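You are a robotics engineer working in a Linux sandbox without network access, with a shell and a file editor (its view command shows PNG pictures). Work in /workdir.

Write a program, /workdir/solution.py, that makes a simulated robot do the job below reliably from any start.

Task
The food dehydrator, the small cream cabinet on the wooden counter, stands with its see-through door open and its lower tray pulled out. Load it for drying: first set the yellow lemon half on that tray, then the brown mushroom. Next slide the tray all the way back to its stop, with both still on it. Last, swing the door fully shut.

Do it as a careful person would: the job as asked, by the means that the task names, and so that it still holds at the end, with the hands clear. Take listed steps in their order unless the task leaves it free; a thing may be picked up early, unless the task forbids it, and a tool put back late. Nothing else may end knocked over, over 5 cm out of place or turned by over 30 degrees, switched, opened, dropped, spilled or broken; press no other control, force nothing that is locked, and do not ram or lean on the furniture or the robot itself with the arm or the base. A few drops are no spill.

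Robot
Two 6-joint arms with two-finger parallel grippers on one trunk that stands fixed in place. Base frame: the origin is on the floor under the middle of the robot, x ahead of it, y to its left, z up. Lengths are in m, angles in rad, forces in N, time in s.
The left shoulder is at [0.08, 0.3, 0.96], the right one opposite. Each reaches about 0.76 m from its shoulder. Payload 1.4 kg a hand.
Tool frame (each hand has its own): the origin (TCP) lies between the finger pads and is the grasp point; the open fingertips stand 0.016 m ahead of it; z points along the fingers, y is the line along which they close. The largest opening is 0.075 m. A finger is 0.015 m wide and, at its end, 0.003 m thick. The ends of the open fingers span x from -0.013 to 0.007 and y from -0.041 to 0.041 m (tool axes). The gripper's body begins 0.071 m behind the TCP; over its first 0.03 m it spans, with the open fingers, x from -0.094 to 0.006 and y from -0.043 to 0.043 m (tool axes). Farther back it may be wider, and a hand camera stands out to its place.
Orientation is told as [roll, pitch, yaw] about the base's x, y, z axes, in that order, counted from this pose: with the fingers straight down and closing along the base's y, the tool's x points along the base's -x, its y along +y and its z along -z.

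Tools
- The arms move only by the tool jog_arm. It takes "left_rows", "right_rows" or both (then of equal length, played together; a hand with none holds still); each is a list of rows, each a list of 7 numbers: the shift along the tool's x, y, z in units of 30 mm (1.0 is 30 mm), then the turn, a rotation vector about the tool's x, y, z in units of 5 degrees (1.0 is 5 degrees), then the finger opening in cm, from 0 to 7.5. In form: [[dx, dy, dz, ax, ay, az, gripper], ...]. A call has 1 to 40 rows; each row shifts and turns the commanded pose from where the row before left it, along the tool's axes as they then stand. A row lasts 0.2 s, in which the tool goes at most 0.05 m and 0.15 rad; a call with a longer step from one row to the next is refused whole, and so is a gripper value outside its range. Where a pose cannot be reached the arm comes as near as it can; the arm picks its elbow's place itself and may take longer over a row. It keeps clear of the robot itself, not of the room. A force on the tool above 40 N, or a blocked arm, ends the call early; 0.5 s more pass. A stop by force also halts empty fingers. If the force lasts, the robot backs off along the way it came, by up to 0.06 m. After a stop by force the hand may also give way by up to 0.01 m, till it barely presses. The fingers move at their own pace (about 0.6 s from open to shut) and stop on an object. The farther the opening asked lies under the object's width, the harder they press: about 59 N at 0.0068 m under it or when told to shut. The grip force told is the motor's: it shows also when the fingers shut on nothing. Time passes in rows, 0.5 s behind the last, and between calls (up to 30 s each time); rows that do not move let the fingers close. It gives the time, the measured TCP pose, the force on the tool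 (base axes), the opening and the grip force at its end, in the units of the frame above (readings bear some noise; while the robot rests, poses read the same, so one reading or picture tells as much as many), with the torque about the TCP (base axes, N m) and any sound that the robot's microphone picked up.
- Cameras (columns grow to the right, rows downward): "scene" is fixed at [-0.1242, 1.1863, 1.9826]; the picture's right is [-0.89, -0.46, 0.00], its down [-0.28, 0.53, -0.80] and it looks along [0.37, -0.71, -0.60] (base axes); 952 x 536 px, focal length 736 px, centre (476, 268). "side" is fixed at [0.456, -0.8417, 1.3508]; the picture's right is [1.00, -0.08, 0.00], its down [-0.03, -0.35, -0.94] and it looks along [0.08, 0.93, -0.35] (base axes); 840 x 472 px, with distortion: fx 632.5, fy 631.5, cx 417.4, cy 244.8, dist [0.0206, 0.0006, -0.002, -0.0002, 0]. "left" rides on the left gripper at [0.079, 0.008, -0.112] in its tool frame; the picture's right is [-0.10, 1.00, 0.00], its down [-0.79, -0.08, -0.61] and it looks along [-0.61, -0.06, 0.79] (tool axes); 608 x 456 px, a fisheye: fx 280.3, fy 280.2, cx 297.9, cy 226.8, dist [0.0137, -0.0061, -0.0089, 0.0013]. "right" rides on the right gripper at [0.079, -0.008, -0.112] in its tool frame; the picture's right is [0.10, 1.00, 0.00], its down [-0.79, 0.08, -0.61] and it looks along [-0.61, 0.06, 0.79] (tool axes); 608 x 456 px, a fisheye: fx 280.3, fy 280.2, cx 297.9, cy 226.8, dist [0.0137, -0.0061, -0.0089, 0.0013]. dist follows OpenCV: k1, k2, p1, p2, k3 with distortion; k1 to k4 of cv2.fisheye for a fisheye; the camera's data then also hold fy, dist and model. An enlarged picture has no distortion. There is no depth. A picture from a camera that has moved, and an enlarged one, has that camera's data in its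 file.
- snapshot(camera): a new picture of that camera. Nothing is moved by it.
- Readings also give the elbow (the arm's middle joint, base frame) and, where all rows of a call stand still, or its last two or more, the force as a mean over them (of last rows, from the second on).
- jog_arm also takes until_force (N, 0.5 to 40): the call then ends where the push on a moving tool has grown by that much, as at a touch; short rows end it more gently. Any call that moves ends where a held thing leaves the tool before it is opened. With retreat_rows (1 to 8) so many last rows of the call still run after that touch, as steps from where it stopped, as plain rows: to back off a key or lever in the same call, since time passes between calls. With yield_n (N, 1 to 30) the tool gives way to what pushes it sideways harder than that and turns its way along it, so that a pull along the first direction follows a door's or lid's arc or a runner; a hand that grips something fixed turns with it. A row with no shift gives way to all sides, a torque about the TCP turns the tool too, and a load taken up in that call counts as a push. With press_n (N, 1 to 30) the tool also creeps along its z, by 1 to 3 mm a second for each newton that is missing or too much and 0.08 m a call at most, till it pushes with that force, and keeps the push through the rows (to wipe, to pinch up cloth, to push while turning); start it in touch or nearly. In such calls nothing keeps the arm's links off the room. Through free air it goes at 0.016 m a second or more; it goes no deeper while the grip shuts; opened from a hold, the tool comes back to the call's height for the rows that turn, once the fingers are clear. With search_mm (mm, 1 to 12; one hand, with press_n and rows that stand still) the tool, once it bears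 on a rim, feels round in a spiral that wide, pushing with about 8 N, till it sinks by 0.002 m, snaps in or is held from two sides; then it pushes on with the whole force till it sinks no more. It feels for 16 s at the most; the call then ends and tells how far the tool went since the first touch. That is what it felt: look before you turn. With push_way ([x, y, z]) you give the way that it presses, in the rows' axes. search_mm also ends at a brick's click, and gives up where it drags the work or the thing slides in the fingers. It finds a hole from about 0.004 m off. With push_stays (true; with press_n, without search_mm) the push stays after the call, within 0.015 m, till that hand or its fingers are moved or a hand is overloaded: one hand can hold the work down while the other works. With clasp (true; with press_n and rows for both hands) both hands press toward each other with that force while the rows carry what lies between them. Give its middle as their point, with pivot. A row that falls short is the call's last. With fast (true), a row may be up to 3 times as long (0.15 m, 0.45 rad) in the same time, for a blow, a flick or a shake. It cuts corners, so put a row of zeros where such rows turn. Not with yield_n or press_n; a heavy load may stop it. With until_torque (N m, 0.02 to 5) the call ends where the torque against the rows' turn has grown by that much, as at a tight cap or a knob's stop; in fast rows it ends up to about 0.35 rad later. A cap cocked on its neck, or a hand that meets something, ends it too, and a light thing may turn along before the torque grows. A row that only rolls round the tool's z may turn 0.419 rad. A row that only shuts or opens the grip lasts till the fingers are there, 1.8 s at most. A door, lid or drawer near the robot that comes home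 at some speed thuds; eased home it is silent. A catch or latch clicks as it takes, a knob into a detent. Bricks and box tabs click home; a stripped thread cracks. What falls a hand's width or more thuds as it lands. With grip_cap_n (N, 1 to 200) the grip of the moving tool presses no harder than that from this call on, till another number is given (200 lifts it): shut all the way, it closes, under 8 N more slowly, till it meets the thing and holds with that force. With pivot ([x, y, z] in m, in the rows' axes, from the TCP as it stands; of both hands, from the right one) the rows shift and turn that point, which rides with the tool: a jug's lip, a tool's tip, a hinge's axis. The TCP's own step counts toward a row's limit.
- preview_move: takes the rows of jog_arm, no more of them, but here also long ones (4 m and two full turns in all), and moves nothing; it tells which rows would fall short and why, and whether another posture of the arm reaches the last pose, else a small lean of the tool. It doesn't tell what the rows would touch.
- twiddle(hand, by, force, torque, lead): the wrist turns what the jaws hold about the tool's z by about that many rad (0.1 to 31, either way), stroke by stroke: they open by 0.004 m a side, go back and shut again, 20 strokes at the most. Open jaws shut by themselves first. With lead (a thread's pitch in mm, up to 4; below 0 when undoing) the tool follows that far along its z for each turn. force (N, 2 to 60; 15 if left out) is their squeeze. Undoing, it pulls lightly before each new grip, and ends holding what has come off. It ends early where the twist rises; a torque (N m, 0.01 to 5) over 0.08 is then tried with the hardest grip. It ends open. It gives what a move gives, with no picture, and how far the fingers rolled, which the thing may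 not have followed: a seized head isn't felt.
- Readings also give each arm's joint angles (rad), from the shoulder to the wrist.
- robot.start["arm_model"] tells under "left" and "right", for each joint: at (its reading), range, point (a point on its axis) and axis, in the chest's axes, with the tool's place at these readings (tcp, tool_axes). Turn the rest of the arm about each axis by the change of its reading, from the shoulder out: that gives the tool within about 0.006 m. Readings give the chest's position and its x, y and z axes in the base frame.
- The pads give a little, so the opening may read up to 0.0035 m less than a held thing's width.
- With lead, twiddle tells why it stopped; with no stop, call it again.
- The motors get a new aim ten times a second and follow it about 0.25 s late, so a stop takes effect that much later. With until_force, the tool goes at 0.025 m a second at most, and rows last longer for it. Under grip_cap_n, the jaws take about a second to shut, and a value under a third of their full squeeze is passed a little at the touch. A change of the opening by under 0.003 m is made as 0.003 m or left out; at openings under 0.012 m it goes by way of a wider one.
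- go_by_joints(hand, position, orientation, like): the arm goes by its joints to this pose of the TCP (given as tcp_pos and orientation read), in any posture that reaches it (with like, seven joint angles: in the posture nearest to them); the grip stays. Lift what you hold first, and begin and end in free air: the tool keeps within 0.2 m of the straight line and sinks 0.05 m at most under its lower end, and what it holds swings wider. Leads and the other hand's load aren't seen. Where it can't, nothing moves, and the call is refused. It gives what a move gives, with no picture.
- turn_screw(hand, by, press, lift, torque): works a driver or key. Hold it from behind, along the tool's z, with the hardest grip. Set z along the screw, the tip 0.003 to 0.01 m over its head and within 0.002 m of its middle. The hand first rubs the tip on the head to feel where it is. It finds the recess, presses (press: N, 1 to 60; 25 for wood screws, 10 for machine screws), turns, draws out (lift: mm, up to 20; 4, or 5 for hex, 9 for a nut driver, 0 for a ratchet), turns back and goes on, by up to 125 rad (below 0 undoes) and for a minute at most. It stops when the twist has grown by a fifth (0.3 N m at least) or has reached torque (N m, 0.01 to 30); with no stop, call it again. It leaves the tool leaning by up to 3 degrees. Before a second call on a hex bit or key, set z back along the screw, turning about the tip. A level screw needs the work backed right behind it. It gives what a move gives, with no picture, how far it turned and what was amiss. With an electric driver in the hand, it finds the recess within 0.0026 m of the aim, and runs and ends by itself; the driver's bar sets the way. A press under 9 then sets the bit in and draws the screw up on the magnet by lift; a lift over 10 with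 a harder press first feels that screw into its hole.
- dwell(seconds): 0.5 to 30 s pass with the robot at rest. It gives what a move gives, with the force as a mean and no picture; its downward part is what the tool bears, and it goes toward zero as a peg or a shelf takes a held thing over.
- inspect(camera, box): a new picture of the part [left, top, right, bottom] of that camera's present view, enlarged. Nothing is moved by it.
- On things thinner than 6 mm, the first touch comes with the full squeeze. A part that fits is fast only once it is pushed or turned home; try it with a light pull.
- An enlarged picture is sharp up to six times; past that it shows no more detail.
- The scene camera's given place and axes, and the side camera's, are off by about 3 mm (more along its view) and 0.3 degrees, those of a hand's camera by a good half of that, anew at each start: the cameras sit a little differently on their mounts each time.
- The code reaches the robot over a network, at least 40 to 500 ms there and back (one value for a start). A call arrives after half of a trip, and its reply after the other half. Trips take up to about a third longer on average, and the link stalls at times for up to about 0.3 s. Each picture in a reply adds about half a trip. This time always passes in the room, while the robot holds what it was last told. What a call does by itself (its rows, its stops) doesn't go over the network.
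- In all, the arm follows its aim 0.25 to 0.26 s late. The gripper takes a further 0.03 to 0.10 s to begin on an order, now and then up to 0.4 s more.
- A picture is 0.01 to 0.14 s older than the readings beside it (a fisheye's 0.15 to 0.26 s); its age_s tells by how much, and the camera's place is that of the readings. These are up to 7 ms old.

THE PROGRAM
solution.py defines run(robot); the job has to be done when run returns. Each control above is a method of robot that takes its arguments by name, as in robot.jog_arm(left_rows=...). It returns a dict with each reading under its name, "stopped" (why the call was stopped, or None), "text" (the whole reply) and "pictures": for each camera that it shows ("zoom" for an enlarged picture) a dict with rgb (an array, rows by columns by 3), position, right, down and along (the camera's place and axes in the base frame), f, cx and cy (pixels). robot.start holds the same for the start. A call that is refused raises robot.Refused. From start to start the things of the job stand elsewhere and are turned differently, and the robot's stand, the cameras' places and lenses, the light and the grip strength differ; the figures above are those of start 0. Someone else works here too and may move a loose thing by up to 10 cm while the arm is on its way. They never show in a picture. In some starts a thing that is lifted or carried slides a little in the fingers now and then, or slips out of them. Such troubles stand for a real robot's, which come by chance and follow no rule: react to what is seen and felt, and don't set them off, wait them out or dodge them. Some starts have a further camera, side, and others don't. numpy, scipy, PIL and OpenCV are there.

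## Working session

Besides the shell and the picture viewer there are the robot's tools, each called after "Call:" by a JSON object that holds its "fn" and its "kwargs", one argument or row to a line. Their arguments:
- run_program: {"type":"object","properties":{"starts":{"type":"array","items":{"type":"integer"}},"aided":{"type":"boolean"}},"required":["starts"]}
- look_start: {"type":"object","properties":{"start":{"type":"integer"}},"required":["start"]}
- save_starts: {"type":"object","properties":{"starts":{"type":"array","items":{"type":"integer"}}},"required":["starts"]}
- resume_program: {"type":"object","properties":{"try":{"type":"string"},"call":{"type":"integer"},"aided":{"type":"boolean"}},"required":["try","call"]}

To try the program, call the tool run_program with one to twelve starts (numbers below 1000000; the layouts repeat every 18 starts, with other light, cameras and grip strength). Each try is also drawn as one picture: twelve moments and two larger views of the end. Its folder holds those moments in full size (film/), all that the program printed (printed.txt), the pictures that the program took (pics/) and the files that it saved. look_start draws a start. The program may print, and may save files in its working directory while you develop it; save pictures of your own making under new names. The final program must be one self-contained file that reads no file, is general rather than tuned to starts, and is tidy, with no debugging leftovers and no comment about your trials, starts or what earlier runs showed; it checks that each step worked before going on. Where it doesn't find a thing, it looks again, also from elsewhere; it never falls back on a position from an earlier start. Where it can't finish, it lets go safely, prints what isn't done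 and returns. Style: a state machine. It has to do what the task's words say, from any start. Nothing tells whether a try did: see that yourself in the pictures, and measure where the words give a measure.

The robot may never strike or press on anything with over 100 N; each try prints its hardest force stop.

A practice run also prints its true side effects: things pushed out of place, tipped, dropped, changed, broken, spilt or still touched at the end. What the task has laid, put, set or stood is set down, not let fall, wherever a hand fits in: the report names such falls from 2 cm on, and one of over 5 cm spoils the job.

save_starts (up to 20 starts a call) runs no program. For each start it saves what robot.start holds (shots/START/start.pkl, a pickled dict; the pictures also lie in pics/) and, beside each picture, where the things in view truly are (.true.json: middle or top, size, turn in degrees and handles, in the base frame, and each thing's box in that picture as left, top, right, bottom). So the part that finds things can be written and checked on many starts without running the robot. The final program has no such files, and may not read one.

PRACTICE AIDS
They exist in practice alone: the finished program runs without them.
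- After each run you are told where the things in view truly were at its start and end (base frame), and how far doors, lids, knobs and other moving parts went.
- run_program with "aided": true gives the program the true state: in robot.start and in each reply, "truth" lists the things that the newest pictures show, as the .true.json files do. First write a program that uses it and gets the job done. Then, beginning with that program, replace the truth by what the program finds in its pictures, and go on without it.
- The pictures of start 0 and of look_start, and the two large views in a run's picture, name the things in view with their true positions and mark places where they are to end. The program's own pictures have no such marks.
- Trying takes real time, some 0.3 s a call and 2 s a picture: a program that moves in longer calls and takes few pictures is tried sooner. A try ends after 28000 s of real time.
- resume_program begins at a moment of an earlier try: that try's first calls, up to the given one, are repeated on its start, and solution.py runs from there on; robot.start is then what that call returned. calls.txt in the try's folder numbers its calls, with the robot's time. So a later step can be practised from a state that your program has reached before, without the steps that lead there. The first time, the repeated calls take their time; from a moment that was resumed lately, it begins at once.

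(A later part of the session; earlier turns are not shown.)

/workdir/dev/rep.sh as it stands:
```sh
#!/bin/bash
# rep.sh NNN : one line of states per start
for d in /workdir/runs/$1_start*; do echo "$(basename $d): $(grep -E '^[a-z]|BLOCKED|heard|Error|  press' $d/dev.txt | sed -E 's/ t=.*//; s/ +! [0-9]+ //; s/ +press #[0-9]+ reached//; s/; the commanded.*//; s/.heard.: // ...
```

Call:
{"fn": "run_program", "kwargs": {
  "starts": [5021,5026,5029,5030,5031,5032,5033,5034,5035]
}}

```text
start 5021: the program ran to its end; ended at 289 s after 130 calls; force stops 0; side effects: none; picture: runs/063_start5021/film.png
truly, at the start (base frame, m): lemon half middle [0.64, -0.279, 0.915], turned -176.0 degrees; lower dehydrator tray mesh top [0.69, -0.02, 0.943], turned -90.0 degrees; mushroom middle [0.681, -0.519, 0.922], turned -163.0 degrees; lower dehydrator tray middle [0.687, -0.02, 0.943], slid to 0.16 (shut 0.0, open 0.17); dehydrator door middle [0.576, 0.161, 1.0], turned to 108.0 degrees (shut 0.0, open 110.0); tumble dryer start button middle [0.501, 0.365, 0.76], slid to -0.0 (shut 0.0, open 0.002); tumble dryer power button middle [0.501, 0.47, 0.76], slid to -0.0 (shut 0.0, open 0.002); empty ginger ale can middle [0.6, -0.553, 0.944], turned -90.0 degrees; tumble dryer program dial middle [0.493, 0.625, 0.776], turned to 0.0 degrees (shut 0.0, open 315.0); empty lemonade can middle [0.61, -0.638, 0.944], turned -90.0 degrees; dehydrator dial middle [0.709, -0.11, 1.13], turned to 0.0 degrees (shut 0.0, open 180.0)
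truly, at the end (base frame, m): mushroom middle [0.775, 0.024, 0.967], turned -62.0 degrees; lower dehydrator tray middle [0.847, -0.02, 0.943], slid to 0.0 (shut 0.0, open 0.17); dehydrator door middle [0.715, -0.025, 1.0], turned to 0.0 degrees (shut 0.0, open 110.0); dehydrator dial middle [0.709, -0.11, 1.13], turned to 0.0 degrees (shut 0.0, open 180.0); tumble dryer start button middle [0.501, 0.365, 0.76], slid to -0.0 (shut 0.0, open 0.002); upper dehydrator tray middle [0.847, -0.02, 1.018], slid to 0.0 (shut 0.0, open 0.17); tumble dryer power button middle [0.501, 0.47, 0.76], slid to -0.0 (shut 0.0, open 0.002); food dehydrator middle [0.85, -0.02, 1.03], turned -90.0 degrees
truly, parts that move: lower dehydrator tray slides from 0 (shut) to 170 (open) mm: 160 at the start, 0 to 160 on the way, 0 at the end; dehydrator door turns from 0 (shut) to 110 (open) degrees: 108 at the start, 0 to 108 on the way, 0 at the end; tumble dryer start button slides from 0 (shut) to 2 (open) mm: -0 at the start, -0 to -0 on the way, -0 at the end; tumble dryer power button slides from 0 (shut) to 2 (open) mm: -0 at the start, -0 to -0 on the way, -0 at the end; tumble dryer program dial turns from 0 (shut) to 315 (open) degrees: 0 at the start, 0 to 0 on the way, 0 at the end; dehydrator dial turns from 0 (shut) to 180 (open) degrees: 0 at the start, 0 to 0 on the way, 0 at the end; upper dehydrator tray slides from 0 (shut) to 170 (open) mm: 0 at the start, 0 to 0 on the way, 0 at the end; clothes peg jaw turns from 0 (shut) to 14 (open) degrees: -0 at the start, -0 to -0 on the way, -0 at the end

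start 5026: the program ran to its end; ended at 263 s after 119 calls; force stops 0; side effects: none; picture: runs/063_start5026/film.png
truly, at the start (base frame, m): lemon half middle [0.58, -0.27, 0.915], turned -115.0 degrees; lower dehydrator tray mesh top [0.69, 0.03, 0.943], turned -90.0 degrees; mushroom middle [0.684, -0.286, 0.922], turned -48.0 degrees; lower dehydrator tray middle [0.687, 0.03, 0.943], slid to 0.16 (shut 0.0, open 0.17); dehydrator door middle [0.576, 0.211, 1.0], turned to 108.0 degrees (shut 0.0, open 110.0); tumble dryer start button middle [0.501, 0.415, 0.76], slid to -0.0 (shut 0.0, open 0.002); empty ginger ale can middle [0.6, -0.47, 0.944], turned -90.0 degrees; tumble dryer power button middle [0.501, 0.52, 0.76], slid to -0.0 (shut 0.0, open 0.002); empty lemonade can middle [0.61, -0.555, 0.944], turned -90.0 degrees; tumble dryer program dial middle [0.493, 0.675, 0.776], turned to 0.0 degrees (shut 0.0, open 315.0)
truly, at the end (base frame, m): lower dehydrator tray middle [0.847, 0.03, 0.943], slid to 0.0 (shut 0.0, open 0.17); dehydrator door middle [0.714, 0.025, 1.0], turned to 0.0 degrees (shut 0.0, open 110.0); dehydrator dial middle [0.709, -0.06, 1.13], turned to 0.0 degrees (shut 0.0, open 180.0); tumble dryer start button middle [0.501, 0.415, 0.76], slid to -0.0 (shut 0.0, open 0.002); empty ginger ale can middle [0.6, -0.47, 0.944], turned -90.0 degrees; upper dehydrator tray middle [0.847, 0.03, 1.018], slid to 0.0 (shut 0.0, open 0.17); tumble dryer power button middle [0.501, 0.52, 0.76], slid to -0.0 (shut 0.0, open 0.002); food dehydrator middle [0.85, 0.03, 1.03], turned -90.0 degrees
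truly, parts that move: lower dehydrator tray slides from 0 (shut) to 170 (open) mm: 160 at the start, -0 to 160 on the way, 0 at the end; dehydrator door turns from 0 (shut) to 110 (open) degrees: 108 at the start, -0 to 108 on the way, 0 at the end; tumble dryer start button slides from 0 (shut) to 2 (open) mm: -0 at the start, -0 to -0 on the way, -0 at the end; tumble dryer power button slides from 0 (shut) to 2 (open) mm: -0 at the start, -0 to -0 on the way, -0 at the end; tumble dryer program dial turns from 0 (shut) to 315 (open) degrees: 0 at the start, 0 to 0 on the way, 0 at the end; dehydrator dial turns from 0 (shut) to 180 (open) degrees: 0 at the start, 0 to 0 on the way, 0 at the end; upper dehydrator tray slides from 0 (shut) to 170 (open) mm: 0 at the start, 0 to 0 on the way, 0 at the end; clothes peg jaw turns from 0 (shut) to 14 (open) degrees: -0 at the start, -0 to -0 on the way, -0 at the end

start 5029: the program ran to its end; ended at 298 s after 118 calls; force stops 0; side effects: none; picture: runs/063_start5029/film.png
truly, at the start (base frame, m): lemon half middle [0.628, -0.33, 0.915], turned 144.0 degrees; lower dehydrator tray mesh top [0.69, -0.07, 0.943], turned -90.0 degrees; mushroom middle [0.531, -0.491, 0.922], turned 59.0 degrees; lower dehydrator tray middle [0.687, -0.07, 0.943], slid to 0.16 (shut 0.0, open 0.17); dehydrator door middle [0.576, 0.111, 1.0], turned to 108.0 degrees (shut 0.0, open 110.0); tumble dryer start button middle [0.501, 0.315, 0.76], slid to -0.0 (shut 0.0, open 0.002); tumble dryer power button middle [0.501, 0.42, 0.76], slid to -0.0 (shut 0.0, open 0.002); tumble dryer program dial middle [0.493, 0.575, 0.776], turned to 0.0 degrees (shut 0.0, open 315.0); empty ginger ale can middle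 [0.6, -0.6, 0.944], turned -90.0 degrees; dehydrator dial middle [0.709, -0.16, 1.13], turned to 0.0 degrees (shut 0.0, open 180.0); empty lemonade can middle [0.61, -0.685, 0.944], turned -90.0 degrees
truly, at the end (base frame, m): lower dehydrator tray middle [0.847, -0.07, 0.943], slid to 0.0 (shut 0.0, open 0.17); dehydrator door middle [0.715, -0.075, 1.0], turned to 0.0 degrees (shut 0.0, open 110.0); dehydrator dial middle [0.709, -0.16, 1.13], turned to 0.0 degrees (shut 0.0, open 180.0); tumble dryer start button middle [0.501, 0.315, 0.76], slid to -0.0 (shut 0.0, open 0.002); upper dehydrator tray middle [0.847, -0.07, 1.018], slid to 0.0 (shut 0.0, open 0.17); food dehydrator middle [0.85, -0.07, 1.03], turned -90.0 degrees; tumble dryer power button middle [0.501, 0.42, 0.76], slid to -0.0 (shut 0.0, open 0.002); empty ginger ale can middle [0.6, -0.6, 0.944], turned -90.0 degrees
truly, parts that move: lower dehydrator tray slides from 0 (shut) to 170 (open) mm: 160 at the start, -0 to 160 on the way, 0 at the end; dehydrator door turns from 0 (shut) to 110 (open) degrees: 108 at the start, -0 to 108 on the way, 0 at the end; tumble dryer start button slides from 0 (shut) to 2 (open) mm: -0 at the start, -0 to -0 on the way, -0 at the end; tumble dryer power button slides from 0 (shut) to 2 (open) mm: -0 at the start, -0 to -0 on the way, -0 at the end; tumble dryer program dial turns from 0 (shut) to 315 (open) degrees: 0 at the start, 0 to 0 on the way, 0 at the end; dehydrator dial turns from 0 (shut) to 180 (open) degrees: 0 at the start, 0 to 0 on the way, 0 at the end; upper dehydrator tray slides from 0 (shut) to 170 (open) mm: 0 at the start, 0 to 0 on the way, 0 at the end; clothes peg jaw turns from 0 (shut) to 14 (open) degrees: -0 at the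 start, -0 to -0 on the way, -0 at the end

start 5030: the program ran to its end; ended at 268 s after 116 calls; force stops 0; side effects: none; picture: runs/063_start5030/film.png
truly, at the start (base frame, m): lemon half middle [0.58, -0.085, 0.915], turned -12.0 degrees; lower dehydrator tray mesh top [0.69, -0.02, 0.943], turned -90.0 degrees; mushroom middle [0.531, -0.296, 0.922], turned -106.0 degrees; lower dehydrator tray middle [0.687, -0.02, 0.943], slid to 0.16 (shut 0.0, open 0.17); dehydrator door middle [0.576, 0.161, 1.0], turned to 108.0 degrees (shut 0.0, open 110.0); tumble dryer start button middle [0.501, 0.365, 0.76], slid to -0.0 (shut 0.0, open 0.002); empty ginger ale can middle [0.545, -0.385, 0.944], turned -90.0 degrees; tumble dryer power button middle [0.501, 0.47, 0.76], slid to -0.0 (shut 0.0, open 0.002); empty lemonade can middle [0.555, -0.47, 0.944], turned -90.0 degrees; tumble dryer program dial middle [0.493, 0.625, 0.776], turned to 0.0 degrees (shut 0.0, open 315.0); rechargeable battery middle [0.625, -0.6, 0.907], turned -90.0 degrees; rechargeable battery middle [0.637, -0.64, 0.907], turned -81.0 degrees; dehydrator dial middle [0.709, -0.11, 1.13], turned to 0.0 degrees (shut 0.0, open 180.0); rechargeable battery middle [0.625, -0.68, 0.907], turned -72.0 degrees
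truly, at the end (base frame, m): lower dehydrator tray middle [0.847, -0.02, 0.943], slid to 0.0 (shut 0.0, open 0.17); dehydrator door middle [0.715, -0.025, 1.0], turned to 0.0 degrees (shut 0.0, open 110.0); empty ginger ale can middle [0.545, -0.385, 0.944], turned -90.0 degrees; dehydrator dial middle [0.709, -0.11, 1.13], turned to 0.0 degrees (shut 0.0, open 180.0); empty lemonade can middle [0.555, -0.47, 0.944], turned -90.0 degrees; tumble dryer start button middle [0.501, 0.365, 0.76], slid to -0.0 (shut 0.0, open 0.002); upper dehydrator tray middle [0.847, -0.02, 1.018], slid to 0.0 (shut 0.0, open 0.17); tumble dryer power button middle [0.501, 0.47, 0.76], slid to -0.0 (shut 0.0, open 0.002); food dehydrator middle [0.85, -0.02, 1.03], turned -90.0 degrees
truly, parts that move: lower dehydrator tray slides from 0 (shut) to 170 (open) mm: 160 at the start, -0 to 160 on the way, 0 at the end; dehydrator door turns from 0 (shut) to 110 (open) degrees: 108 at the start, 0 to 108 on the way, 0 at the end; tumble dryer start button slides from 0 (shut) to 2 (open) mm: -0 at the start, -0 to -0 on the way, -0 at the end; tumble dryer power button slides from 0 (shut) to 2 (open) mm: -0 at the start, -0 to -0 on the way, -0 at the end; tumble dryer program dial turns from 0 (shut) to 315 (open) degrees: 0 at the start, 0 to 0 on the way, 0 at the end; dehydrator dial turns from 0 (shut) to 180 (open) degrees: 0 at the start, 0 to 0 on the way, 0 at the end; upper dehydrator tray slides from 0 (shut) to 170 (open) mm: 0 at the start, 0 to 0 on the way, 0 at the end; clothes peg jaw turns from 0 (shut) to 14 (open) degrees: -0 at the start, -0 to -0 on the way, -0 at the end

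start 5031: the program ran to its end; ended at 381 s after 164 calls; force stops 0; side effects: none; picture: runs/063_start5031/film.png
truly, at the start (base frame, m): lemon half middle [0.624, -0.323, 0.915], turned 114.0 degrees; lower dehydrator tray mesh top [0.64, 0.08, 0.943], turned -90.0 degrees; mushroom middle [0.478, -0.344, 0.922], turned 34.0 degrees; lower dehydrator tray middle [0.637, 0.08, 0.943], slid to 0.16 (shut 0.0, open 0.17); dehydrator door middle [0.526, 0.261, 1.0], turned to 108.0 degrees (shut 0.0, open 110.0); empty ginger ale can middle [0.55, -0.428, 0.944], turned -90.0 degrees; tumble dryer start button middle [0.451, 0.465, 0.76], slid to -0.0 (shut 0.0, open 0.002); empty lemonade can middle [0.56, -0.513, 0.944], turned -90.0 degrees; tumble dryer power button middle [0.451, 0.57, 0.76], slid to -0.0 (shut 0.0, open 0.002)
truly, at the end (base frame, m): lemon half middle [0.809, 0.02, 0.959], turned 145.0 degrees; lower dehydrator tray mesh top [0.832, 0.079, 0.943], turned -98.0 degrees; mushroom middle [0.796, 0.098, 0.967], turned 73.0 degrees; lower dehydrator tray middle [0.829, 0.08, 0.943], slid to 0.0 (shut 0.0, open 0.17); dehydrator door middle [0.588, 0.3, 1.0], turned to 110.0 degrees (shut 0.0, open 110.0); dehydrator dial middle [0.68, 0.009, 1.13], turned to 0.0 degrees (shut 0.0, open 180.0); tumble dryer start button middle [0.451, 0.465, 0.76], slid to -0.0 (shut 0.0, open 0.002); empty ginger ale can middle [0.55, -0.428, 0.944], turned -90.0 degrees; tumble dryer power button middle [0.451, 0.57, 0.76], slid to -0.0 (shut 0.0, open 0.002)
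truly, parts that move: lower dehydrator tray slides from 0 (shut) to 170 (open) mm: 160 at the start, -0 to 160 on the way, 0 at the end; dehydrator door turns from 0 (shut) to 110 (open) degrees: 108 at the start, 108 to 110 on the way, 110 at the end; tumble dryer start button slides from 0 (shut) to 2 (open) mm: -0 at the start, -0 to -0 on the way, -0 at the end; tumble dryer power button slides from 0 (shut) to 2 (open) mm: -0 at the start, -0 to -0 on the way, -0 at the end; dehydrator dial turns from 0 (shut) to 180 (open) degrees: 0 at the start, 0 to 0 on the way, 0 at the end; charger switch turns from -7 (shut) to 7 (open) degrees: -7 at the start, -7 to -7 on the way, -7 at the end; left charger contact slides from 0 (shut) to 7 (open) mm: -0 at the start, -0 to -0 on the way, -0 at the end; right charger contact slides from 0 (shut) to 7 (open) mm: -0 at the start, -0 to -0 on the way, -0 at the end
the right arm: stopped in row 12 (right hand): the held thing left the tool; the commanded pose is now the measured one

start 5032: the program ran to its end; ended at 267 s after 114 calls; force stops 0; side effects: none; picture: runs/063_start5032/film.png
truly, at the start (base frame, m): lemon half middle [0.527, -0.264, 0.915], turned -121.0 degrees; lower dehydrator tray mesh top [0.64, 0.03, 0.943], turned -90.0 degrees; mushroom middle [0.629, -0.352, 0.922], turned 41.0 degrees; lower dehydrator tray middle [0.637, 0.03, 0.943], slid to 0.16 (shut 0.0, open 0.17); dehydrator door middle [0.526, 0.211, 1.0], turned to 108.0 degrees (shut 0.0, open 110.0); tumble dryer start button middle [0.451, 0.415, 0.76], slid to -0.0 (shut 0.0, open 0.002); empty ginger ale can middle [0.55, -0.454, 0.944], turned -90.0 degrees; tumble dryer power button middle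 [0.451, 0.52, 0.76], slid to -0.0 (shut 0.0, open 0.002); empty lemonade can middle [0.56, -0.539, 0.944], turned -90.0 degrees; tumble dryer program dial middle [0.443, 0.675, 0.776], turned to 0.0 degrees (shut 0.0, open 315.0); upper dehydrator tray middle [0.797, 0.03, 1.018], slid to 0.0 (shut 0.0, open 0.17); dehydrator dial middle [0.659, -0.06, 1.13], turned to 0.0 degrees (shut 0.0, open 180.0); rechargeable battery middle [0.63, -0.669, 0.907], turned -90.0 degrees
truly, at the end (base frame, m): dehydrator door middle [0.665, 0.025, 1.0], turned to 0.0 degrees (shut 0.0, open 110.0); dehydrator dial middle [0.659, -0.06, 1.13], turned to 0.0 degrees (shut 0.0, open 180.0); tumble dryer start button middle [0.451, 0.415, 0.76], slid to -0.0 (shut 0.0, open 0.002); empty ginger ale can middle [0.55, -0.454, 0.944], turned -90.0 degrees; tumble dryer power button middle [0.451, 0.52, 0.76], slid to -0.0 (shut 0.0, open 0.002); food dehydrator middle [0.8, 0.03, 1.03], turned -90.0 degrees
truly, parts that move: lower dehydrator tray slides from 0 (shut) to 170 (open) mm: 160 at the start, -0 to 160 on the way, 0 at the end; dehydrator door turns from 0 (shut) to 110 (open) degrees: 108 at the start, -0 to 108 on the way, 0 at the end; tumble dryer start button slides from 0 (shut) to 2 (open) mm: -0 at the start, -0 to -0 on the way, -0 at the end; tumble dryer power button slides from 0 (shut) to 2 (open) mm: -0 at the start, -0 to -0 on the way, -0 at the end; tumble dryer program dial turns from 0 (shut) to 315 (open) degrees: 0 at the start, 0 to 0 on the way, 0 at the end; upper dehydrator tray slides from 0 (shut) to 170 (open) mm: 0 at the start, 0 to 0 on the way, 0 at the end; dehydrator dial turns from 0 (shut) to 180 (open) degrees: 0 at the start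, 0 to 0 on the way, 0 at the end; clothes peg jaw turns from 0 (shut) to 14 (open) degrees: -0 at the start, -0 to -0 on the way, -0 at the end

start 5033: the program ran to its end; ended at 304 s after 142 calls; force stops 0; side effects: none; picture: runs/063_start5033/film.png
truly, at the start (base frame, m): lemon half middle [0.5, -0.08, 0.915], turned 65.0 degrees; lower dehydrator tray mesh top [0.64, -0.02, 0.943], turned -90.0 degrees; mushroom middle [0.587, -0.176, 0.922], turned 76.0 degrees; lower dehydrator tray middle [0.637, -0.02, 0.943], slid to 0.16 (shut 0.0, open 0.17); dehydrator door middle [0.526, 0.161, 1.0], turned to 108.0 degrees (shut 0.0, open 110.0); tumble dryer start button middle [0.451, 0.365, 0.76], slid to -0.0 (shut 0.0, open 0.002); empty ginger ale can middle [0.55, -0.279, 0.944], turned -90.0 degrees; empty lemonade can middle [0.56, -0.364, 0.944], turned -90.0 degrees; tumble dryer power button middle [0.451, 0.47, 0.76], slid to -0.0 (shut 0.0, open 0.002); rechargeable battery middle [0.63, -0.494, 0.907], turned -90.0 degrees; rechargeable battery middle [0.642, -0.534, 0.907], turned -81.0 degrees; tumble dryer program dial middle [0.443, 0.625, 0.776], turned to 0.0 degrees (shut 0.0, open 315.0); rechargeable battery middle [0.63, -0.574, 0.907], turned -72.0 degrees; rechargeable battery middle [0.642, -0.614, 0.907], turned -63.0 degrees; dehydrator dial middle [0.659, -0.11, 1.13], turned to 0.0 degrees (shut 0.0, open 180.0); empty tonic can middle [0.54, -0.694, 0.944], turned 0.0 degrees
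truly, at the end (base frame, m): dehydrator door middle [0.664, -0.025, 1.0], turned to 0.0 degrees (shut 0.0, open 110.0); empty ginger ale can middle [0.55, -0.279, 0.944], turned -90.0 degrees; dehydrator dial middle [0.659, -0.11, 1.13], turned to 0.0 degrees (shut 0.0, open 180.0); empty lemonade can middle [0.56, -0.364, 0.944], turned -90.0 degrees; tumble dryer start button middle [0.451, 0.365, 0.76], slid to -0.0 (shut 0.0, open 0.002); tumble dryer power button middle [0.451, 0.47, 0.76], slid to -0.0 (shut 0.0, open 0.002); food dehydrator middle [0.8, -0.02, 1.03], turned -90.0 degrees; rechargeable battery middle [0.63, -0.494, 0.907], turned -90.0 degrees
truly, parts that move: lower dehydrator tray slides from 0 (shut) to 170 (open) mm: 160 at the start, -0 to 160 on the way, 0 at the end; dehydrator door turns from 0 (shut) to 110 (open) degrees: 108 at the start, -0 to 108 on the way, 0 at the end; tumble dryer start button slides from 0 (shut) to 2 (open) mm: -0 at the start, -0 to -0 on the way, -0 at the end; tumble dryer power button slides from 0 (shut) to 2 (open) mm: -0 at the start, -0 to -0 on the way, -0 at the end; tumble dryer program dial turns from 0 (shut) to 315 (open) degrees: 0 at the start, 0 to 0 on the way, 0 at the end; dehydrator dial turns from 0 (shut) to 180 (open) degrees: 0 at the start, 0 to 0 on the way, 0 at the end; upper dehydrator tray slides from 0 (shut) to 170 (open) mm: 0 at the start, 0 to 0 on the way, 0 at the end; clothes peg jaw turns from 0 (shut) to 14 (open) degrees: -0 at the start, -0 to -0 on the way, -0 at the end

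start 5034: the program ran to its end; ended at 351 s after 170 calls; force stops 0; side effects: none; picture: runs/063_start5034/film.png
truly, at the start (base frame, m): lemon half middle [0.553, -0.293, 0.915], turned -136.0 degrees; lower dehydrator tray mesh top [0.69, 0.03, 0.943], turned -90.0 degrees; mushroom middle [0.683, -0.318, 0.922], turned 95.0 degrees; lower dehydrator tray middle [0.687, 0.03, 0.943], slid to 0.16 (shut 0.0, open 0.17); dehydrator door middle [0.576, 0.211, 1.0], turned to 108.0 degrees (shut 0.0, open 110.0); tumble dryer start button middle [0.501, 0.415, 0.76], slid to -0.0 (shut 0.0, open 0.002); empty ginger ale can middle [0.6, -0.49, 0.944], turned -90.0 degrees; tumble dryer power button middle [0.501, 0.52, 0.76], slid to -0.0 (shut 0.0, open 0.002); empty lemonade can middle [0.61, -0.575, 0.944], turned -90.0 degrees; tumble dryer program dial middle [0.493, 0.675, 0.776], turned to 0.0 degrees (shut 0.0, open 315.0)
truly, at the end (base frame, m): dehydrator door middle [0.715, 0.025, 1.0], turned to 0.0 degrees (shut 0.0, open 110.0); dehydrator dial middle [0.709, -0.06, 1.13], turned to 0.0 degrees (shut 0.0, open 180.0); tumble dryer start button middle [0.501, 0.415, 0.76], slid to -0.0 (shut 0.0, open 0.002); tumble dryer power button middle [0.501, 0.52, 0.76], slid to -0.0 (shut 0.0, open 0.002); food dehydrator middle [0.85, 0.03, 1.03], turned -90.0 degrees; empty ginger ale can middle [0.6, -0.49, 0.944], turned -90.0 degrees
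truly, parts that move: lower dehydrator tray slides from 0 (shut) to 170 (open) mm: 160 at the start, -0 to 160 on the way, 0 at the end; dehydrator door turns from 0 (shut) to 110 (open) degrees: 108 at the start, -0 to 108 on the way, 0 at the end; tumble dryer start button slides from 0 (shut) to 2 (open) mm: -0 at the start, -0 to -0 on the way, -0 at the end; tumble dryer power button slides from 0 (shut) to 2 (open) mm: -0 at the start, -0 to -0 on the way, -0 at the end; tumble dryer program dial turns from 0 (shut) to 315 (open) degrees: 0 at the start, 0 to 0 on the way, 0 at the end; dehydrator dial turns from 0 (shut) to 180 (open) degrees: 0 at the start, 0 to 0 on the way, 0 at the end; charger switch turns from -7 (shut) to 7 (open) degrees: -7 at the start, -7 to -7 on the way, -7 at the end; upper dehydrator tray slides from 0 (shut) to 170 (open) mm: 0 at the start, 0 to 0 on the way, 0 at the end
the right arm: stopped in row 7 (right hand): the held thing left the tool; the commanded pose is now the measured one

start 5035: the program ran to its end; ended at 279 s after 122 calls; force stops 0; side effects: none; picture: runs/063_start5035/film.png
truly, at the start (base frame, m): lemon half middle [0.608, -0.196, 0.915], turned 4.0 degrees; lower dehydrator tray mesh top [0.64, 0.08, 0.943], turned -90.0 degrees; mushroom middle [0.621, -0.325, 0.922], turned 159.0 degrees; lower dehydrator tray middle [0.637, 0.08, 0.943], slid to 0.16 (shut 0.0, open 0.17); dehydrator door middle [0.526, 0.261, 1.0], turned to 108.0 degrees (shut 0.0, open 110.0); empty ginger ale can middle [0.55, -0.401, 0.944], turned -90.0 degrees; empty lemonade can middle [0.56, -0.486, 0.944], turned -90.0 degrees; tumble dryer start button middle [0.451, 0.465, 0.76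], slid to -0.0 (shut 0.0, open 0.002); tumble dryer power button middle [0.451, 0.57, 0.76], slid to -0.0 (shut 0.0, open 0.002); rechargeable battery middle [0.63, -0.616, 0.907], turned -90.0 degrees; rechargeable battery middle [0.642, -0.656, 0.907], turned -81.0 degrees
truly, at the end (base frame, m): dehydrator door middle [0.665, 0.075, 1.0], turned to 0.0 degrees (shut 0.0, open 110.0); dehydrator dial middle [0.659, -0.01, 1.13], turned to 0.0 degrees (shut 0.0, open 180.0); tumble dryer start button middle [0.451, 0.465, 0.76], slid to -0.0 (shut 0.0, open 0.002); empty ginger ale can middle [0.55, -0.401, 0.944], turned -90.0 degrees; tumble dryer power button middle [0.451, 0.57, 0.76], slid to -0.0 (shut 0.0, open 0.002); food dehydrator middle [0.8, 0.08, 1.03], turned -90.0 degrees
truly, parts that move: lower dehydrator tray slides from 0 (shut) to 170 (open) mm: 160 at the start, -0 to 160 on the way, 0 at the end; dehydrator door turns from 0 (shut) to 110 (open) degrees: 108 at the start, 0 to 108 on the way, 0 at the end; tumble dryer start button slides from 0 (shut) to 2 (open) mm: -0 at the start, -0 to -0 on the way, -0 at the end; tumble dryer power button slides from 0 (shut) to 2 (open) mm: -0 at the start, -0 to -0 on the way, -0 at the end; dehydrator dial turns from 0 (shut) to 180 (open) degrees: 0 at the start, 0 to 0 on the way, 0 at the end; upper dehydrator tray slides from 0 (shut) to 170 (open) mm: 0 at the start, 0 to 0 on the way, 0 at the end; left charger contact slides from 0 (shut) to 7 (open) mm: -0 at the start, -0 to -0 on the way, -0 at the end; charger switch turns from -7 (shut) to 7 (open) degrees: -7 at the start, -7 to -7 on the way, -7 at the end
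```

```bash
cd /workdir/dev; ./rep.sh 063; sed -n '/^push_tray/,$p' ../runs/063_start5031/dev.txt | cut -c1-200
```

```text
063_start5021: locate PICK PICK survey push_tray  -4.1 locate survey swing_door check_door swing_door {'click'}  3.4 check_door end 287.1 
063_start5026: locate PICK PICK survey push_tray {'thud'}  -0.6 locate survey swing_door {'click'}  9.2 check_door end 260.0 
063_start5029: locate PICK PICK survey push_tray  -0.1 locate survey swing_door check_door swing_door {'click'}  6.4 check_door end 294.6 
063_start5030: locate PICK PICK survey push_tray  -3.7 locate survey swing_door check_door swing_door {'click'}  0.4 check_door end 265.7 
063_start5031: locate survey approach close_in take carry    BLOCKED the right arm: stopped in row 12 (right hand): the held thing left the tool recover PICK PICK survey push_tray  -2.1 locate survey swing_door  14.3 check_door swing_door  14.5 check_door end 378.4 
063_start5032: locate PICK PICK survey push_tray  -1.3 locate survey swing_door {'click'}  4.7 check_door end 264.1 
063_start5033: locate PICK PICK survey push_tray  -2.0 locate survey look_again locate survey look_again locate survey look_again locate survey swing_door {'click'}  11.6 check_door end 301.5 
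063_start5034: locate survey approach close_in take carry    BLOCKED the right arm: stopped in row 7 (right hand): the held thing left the tool recover survey approach close_in PICK PICK survey push_tray  3.2 locate survey look_again locate survey look_again locate survey look_again locate survey swing_door {'click'}  5.4 check_door end 349.3 
063_start5035: locate PICK PICK survey push_tray  6.5 locate survey swing_door {'click'}  9.9 check_door end 277.4 
push_tray t=170.8 mt None
    open_to #82 5.0 w 4.4 f 0.1
    follow #83 r at [-195.2  -66.6   51.6] [14.5 82.4] miss [0.7 0.4 4.4] F [-2.5 -2.1  1.9] w 4.4 f 0.0
    sight_cabinet #84 share 0.62 shift [-0.7 -0.5 -0.2] turn [-0.4  0.2 -0.5]
    follow #85 r at [-178.6  -66.6   47.9] [15.  81.9] miss [-0.8  0.4  0.7] F [-2.9 -2.   2. ] w 4.4 f 0.1
    follow #86 r at [-167.5  -67.3   47.7] [14.9 82. ] miss [-0.7 -0.3  0.5] F [-3.  -3.2  1.1] w 4.4 f 0.1
    follow #88 r at [-151.8  -67.5   45.3] [14.6 81.9] miss [-4.  -0.5 -2. ] F [-8.1 -3.4  2.2] w 4.4 f 0.1
    follow #89 r at [-140.   -67.4   45.3] [14.3 82.1] miss [-4.2 -0.4 -2. ] F [-8.9 -3.6  2.7] w 4.4 f 0.1
    follow #90 r at [-79.5 -68.   45.7] [13.9 82.1] miss [-3.6 -1.  -1.5] F [-9.4 -5.2  1.9] w 4.4 f 0.0
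    follow #91 r at [ -4.4 -68.3  46.2] [13.2 82. ] miss [-2.6 -1.3 -1. ] F [-10.3  -4.3   1.5] w 4.0 f 0.0
    follow #92 r at [ -2.1 -68.3  46.2] [13.5 81.8] miss [-2.3 -1.3 -1. ] F [-10.7  -4.4   1.8] w 4.0 f 0.0
    follow #93 r at [ -1.8 -68.4  46.3] [13.5 82. ] miss [-3.2 -1.4 -0.9] F [-9.8 -4.9  1.8] w 4.4 f 0.1
    follow #94 r at [ -0.  -68.3  46.2] [13.4 82.1] miss [-2.6 -1.3 -1. ] F [-10.6  -4.9   2.7] w 4.0 f 0.1
    follow #95 r at [  0.9 -68.3  46.4] [13.5 82.1] miss [-2.9 -1.3 -0.8] F [-10.6  -4.2   1.6] w 4.4 f 0.0
    follow #96 r at [  1.9 -68.3  46.4] [13.4 82.1] miss [-3.1 -1.3 -0.8] F [-11.1  -4.9   1.5] w 4.0 f 0.1
    follow #97 r at [  2.3 -68.4  46.4] [13.5 82. ] miss [-3.9 -1.4 -0.8] F [-7.7 -4.   2.9] w 4.4 f 0.7
    follow #98 r at [  3.1 -68.6  46.3] [13.5 82. ] miss [-4.3 -1.6 -0.9] F [-10.1  -4.4   1.9] w 4.0 f 0.0
    follow #99 r at [  3.9 -68.5  46.2] [13.5 82. ] miss [-4.7 -1.5 -1. ] F [-13.6  -6.5   2.1] w 4.0 f 0.1
    follow #100 r at [  4.  -68.4  46.1] [13.3 82. ] miss [-5.7 -1.4 -1.1] F [-16.1  -7.1   1.4] w 4.0 f 0.0
    press #100 reached -2.1
    follow #101 r at [-56.3 -69.7  40.3] [14.9 81.7] miss [-0.4 -2.7 -6.9] F [ 4.5  2.6 -2.4] w 4.4 f 0.1
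    open_to #102 75.0 w 74.8 f 0.0
    follow #103 r at [-280.3 -119.9  141.4] [ 5.1 44.4] miss [-0.3  0.1  1.4] F [ 0.3  0.7 -1.2] w 74.8 f 0.1
locate t=246.3 mt None
    find_door #107 107.0 true None
survey t=246.3 mt None
    sight_cabinet #108 share 0.82 shift [-2.  -0.6  0.7] turn [0.4 0.4 0.5]
    find_tray #110 -2 true None
    find_cans #110 [[-111.0, -594.0], [-123.0, -510.0], [9.0, -732.0]]
    find_food #110 lemon half [123.4 -63.1  57. ] tilt 0 score 0.94 
    find_food #110 mushroom [83.2 20.4 63.9] tilt 0 score 0.72 
swing_door t=246.3 mt None
    shut #111 l 15.0 w 0.0 f 0.1
    ! 112 {'left hand out of reach, approached as far as the arm can': "row 8 (row 8: the arm would meet the robot's body; short by 0.008 m and 0.035 rad)"}
    follow #112 l at [-385.1  185.3   13.6] [ 8.9 35.6] miss [-177.7  -60.2 -154.6] F [ 1.5 -2.7  2.6] w 0.0 f 0.1
    follow #113 l at [-231.2  254.1  144.5] [-53.2  62.6] miss [-23.9   8.8 -23.7] F [-10.4  -1.9  -6.1] w 0.0 f 0.0
    follow #114 l at [-191.4  238.7  195.4] [-53.2  73.1] miss [15.9 -6.5 27.2] F [ 1.2  1.2 -0.7] w 0.0 f 0.0
    follow #115 l at [-207.9  243.9  169.9] [-53.4  68.6] miss [-0.6 -1.3  1.7] F [1.4 2.2 3. ] w 0.0 f 0.1
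    sight_cabinet #116 share 0.60 shift [-15.5  14.8 -19.5] turn [ 0.1  1.3 -0.8]
    follow #118 l at [-53.8 -64.7 176.2] [-27.   69.5] miss [-3.3 -1.9  7.9] F [-4.3  3.3 -1.1] w 0.0 f 0.1
    follow #119 l at [-39.9 -66.8 177.2] [-26.3  69.5] miss [-2.9 -1.8  9. ] F [-9.9  5.9 -3.8] w 0.0 f 0.1
    follow #120 l at [-37.9 -68.4 177. ] [-26.3  69.5] miss [-2.9 -3.4  8.8] F [-6.4  3.5 -3.4] w 0.0 f 0.1
    follow #121 l at [-36.9 -68.4 177.4] [-26.3  69.5] miss [-3.7 -3.5  9.2] F [-6.6  3.3 -3.1] w 0.0 f 0.0
    follow #122 l at [-34.9 -68.1 177.9] [-26.7  69.5] miss [-3.5 -3.2  9.7] F [-2.9  1.7 -1.9] w 0.0 f 0.0
    follow #123 l at [-33.8 -68.6 177.5] [-26.8  69.4] miss [-4.2 -3.7  9.3] F [-7.5  4.3 -3.6] w 0.0 f 0.0
    follow #124 l at [-32.7 -68.5 178.6] [-26.7  69.4] miss [-4.9 -3.6 10.4] F [-6.6  3.5 -4.2] w 0.0 f 0.1
    follow #125 l at [-31.  -68.6 178.2] [-26.8  69.4] miss [-5.  -3.6 10. ] F [-7.4  4.5 -3.9] w 0.0 f 0.1
    follow #126 l at [-29.3 -68.9 179.1] [-26.7  69.5] miss [-5.1 -4.  10.8] F [-7.8  3.7 -3.3] w 0.0 f 0.1
    follow #127 l at [-28.5 -68.6 179. ] [-26.7  69.5] miss [-6.1 -3.7 10.7] F [-8.3  2.6 -3.3] w 0.0 f 0.1
    follow #128 l at [-26.8 -69.1 180. ] [-26.8  69.5] miss [-6.2 -4.2 11.7] F [-8.3  4.  -3. ] w 0.0 f 0.1
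    follow #129 l at [-24.9 -68.4 179.5] [-26.7  69.4] miss [-6.  -3.5 11.3] F [-8.   3.8 -4.6] w 0.0 f 0.0
    follow #130 l at [-23.4 -68.5 179.7] [-26.7  69.5] miss [-6.4 -3.6 11.4] F [-8.   3.8 -3.3] w 0.0 f 0.1
    follow #131 l at [-21.1 -69.1 181. ] [-26.8  69.5] miss [-5.9 -4.2 12.7] F [-3.2  1.7 -0.5] w 0.0 f 0.1
    follow #132 l at [-20.4 -68.6 180.3] [-26.7  69.5] miss [-6.9 -3.7 12.1] F [-7.7  3.6 -2.8] w 0.0 f 0.1
    follow #133 l at [-17.7 -68.5 181.6] [-26.8  69.5] miss [-6.1 -3.5 13.4] F [ 2.1 -1.   1.7] w 0.0 f 0.0
    follow #134 l at [-16.6 -68.4 181. ] [-26.6  69.5] miss [-6.8 -3.4 12.8] F [-7.5  3.7 -3.9] w 0.0 f 0.0
    follow #135 l at [-14.7 -68.9 181.5] [-26.6  69.5] miss [-6.7 -4.  13.3] F [-7.8  3.9 -4.4] w 0.0 f 0.1
    press #135 reached 14.3
    follow #136 l at [-74.9 -67.6 175.3] [-26.2  68.8] miss [-5.9 -2.7  7.1] F [ 5.9 -3.7  2.2] w 0.0 f 0.1
    follow #137 l at [-344.5  218.8  174.2] [-19.9  47.1] miss [-4.5 -1.2  4.2] F [ 1.7 -1.5 -1.1] w 0.0 f 0.1
check_door t=330.8 mt None
    sight_cabinet #138 share 0.63 shift [ 1.8 -3.9 10.2] turn [-2.  -2.4 -0.4]
    sight_cabinet #139 share 0.63 shift [-1.2 -3.1 -1.5] turn [-0.5  0.4 -0.3]
    find_door #141 0.0 true None
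swing_door t=330.8 mt None
    shut #142 l 15.0 w 0.0 f 0.1
    follow #143 l at [-52.9 -83.4 160.4] [-28.6  79.5] miss [ 1.3  2.7 -4.5] F [-5.1  4.3 -1.9] w 0.0 f 0.0
    sight_cabinet #144 share 0.45 shift [-12.5 -11.6   7.9] turn [-0.3 -0.  -0.8]
    follow #145 l at [-27.7 -85.8 166.2] [-28.3  79.9] miss [-0.4  0.6  1.4] F [-7.4  3.6 -1.4] w 0.0 f 0.1
    follow #146 l at [-34.6 -87.3 158.9] [-27.7  79.4] miss [ 0.8 -0.9 -6. ] F [ 4.2 -2.2  0. ] w 0.0 f 0.1
    follow #147 l at [-33.2 -86.  161. ] [-28.1  79.5] miss [ 0.1  0.3 -3.9] F [-4.   2.5 -1.3] w 0.0 f 0.0
    follow #148 l at [-31.5 -86.6 163.4] [-28.1  79.9] miss [-0.  -0.2 -1.4] F [-6.4  3.1 -1. ] w 0.0 f 0.1
    follow #149 l at [-28.8 -87.1 163.7] [-28.   80.1] miss [ 0.9 -0.7 -1.1] F [-7.3  3.5 -2.5] w 0.0 f 0.0
    follow #150 l at [-27.1 -87.6 164.6] [-28.   80.2] miss [ 0.8 -1.2 -0.2] F [-5.2  0.8 -1.9] w 0.0 f 0.1
    follow #151 l at [-24.9 -87.9 163.5] [-28.1  80.2] miss [ 1.2 -1.5 -1.4] F [-7.6  3.4 -2.4] w 0.0 f 0.1
    follow #152 l at [-23.5 -88.  163.8] [-28.1  80.2] miss [ 0.8 -1.6 -1.1] F [-4.   3.4 -1.6] w 0.0 f 0.1
    follow #153 l at [-21.9 -87.  163.8] [-28.1  80.2] miss [ 0.6 -0.6 -1. ] F [-6.5  3.  -2.2] w 0.0 f 0.1
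    follow #154 l at [-20.  -87.9 163.2] [-28.1  80.1] miss [ 0.8 -1.5 -1.6] F [-7.3  4.6 -1.8] w 0.0 f 0.0
    follow #155 l at [-17.5 -88.1 163.6] [-28.1  80.2] miss [ 1.4 -1.8 -1.2] F [-6.1  3.1 -2.4] w 0.0 f 0.0
    follow #156 l at [-16.1 -88.6 162.2] [-28.   80.1] miss [ 1.  -2.3 -2.6] F [-7.3  3.7 -2.2] w 0.0 f 0.0
    follow #157 l at [-13.8 -88.9 163.2] [-28.1  80.2] miss [ 1.6 -2.5 -1.7] F [-6.5  3.5 -1.9] w 0.0 f 0.1
    follow #158 l at [-12.8 -88.7 162.2] [-27.9  80.2] miss [ 0.7 -2.3 -2.7] F [-6.7  3.6 -2.1] w 0.0 f 0.1
    press #158 reached 14.5
    follow #159 l at [-65.1 -87.4 156.6] [-28.3  79.4] miss [ 2.2 -1.  -8.3] F [ 6.  -3.   1.6] w 0.0 f 0.0
    follow #160 l at [-338.5  215.9  168.1] [-19.8  45.1] miss [ 1.5 -4.1 -1.9] F [ 1.9 -0.4 -1.7] w 0.0 f 0.1
check_door t=378.4 mt None
    sight_cabinet #161 share 0.60 shift [-0.5 -4.3 -1.8] turn [-0.9  0.3 -0.3]
    sight_cabinet #162 share 0.66 shift [-0.4 -0.6  0.1] turn [ 0.1  0.1 -0.1]
    find_door #164 0.0 true None
end 378.4
```

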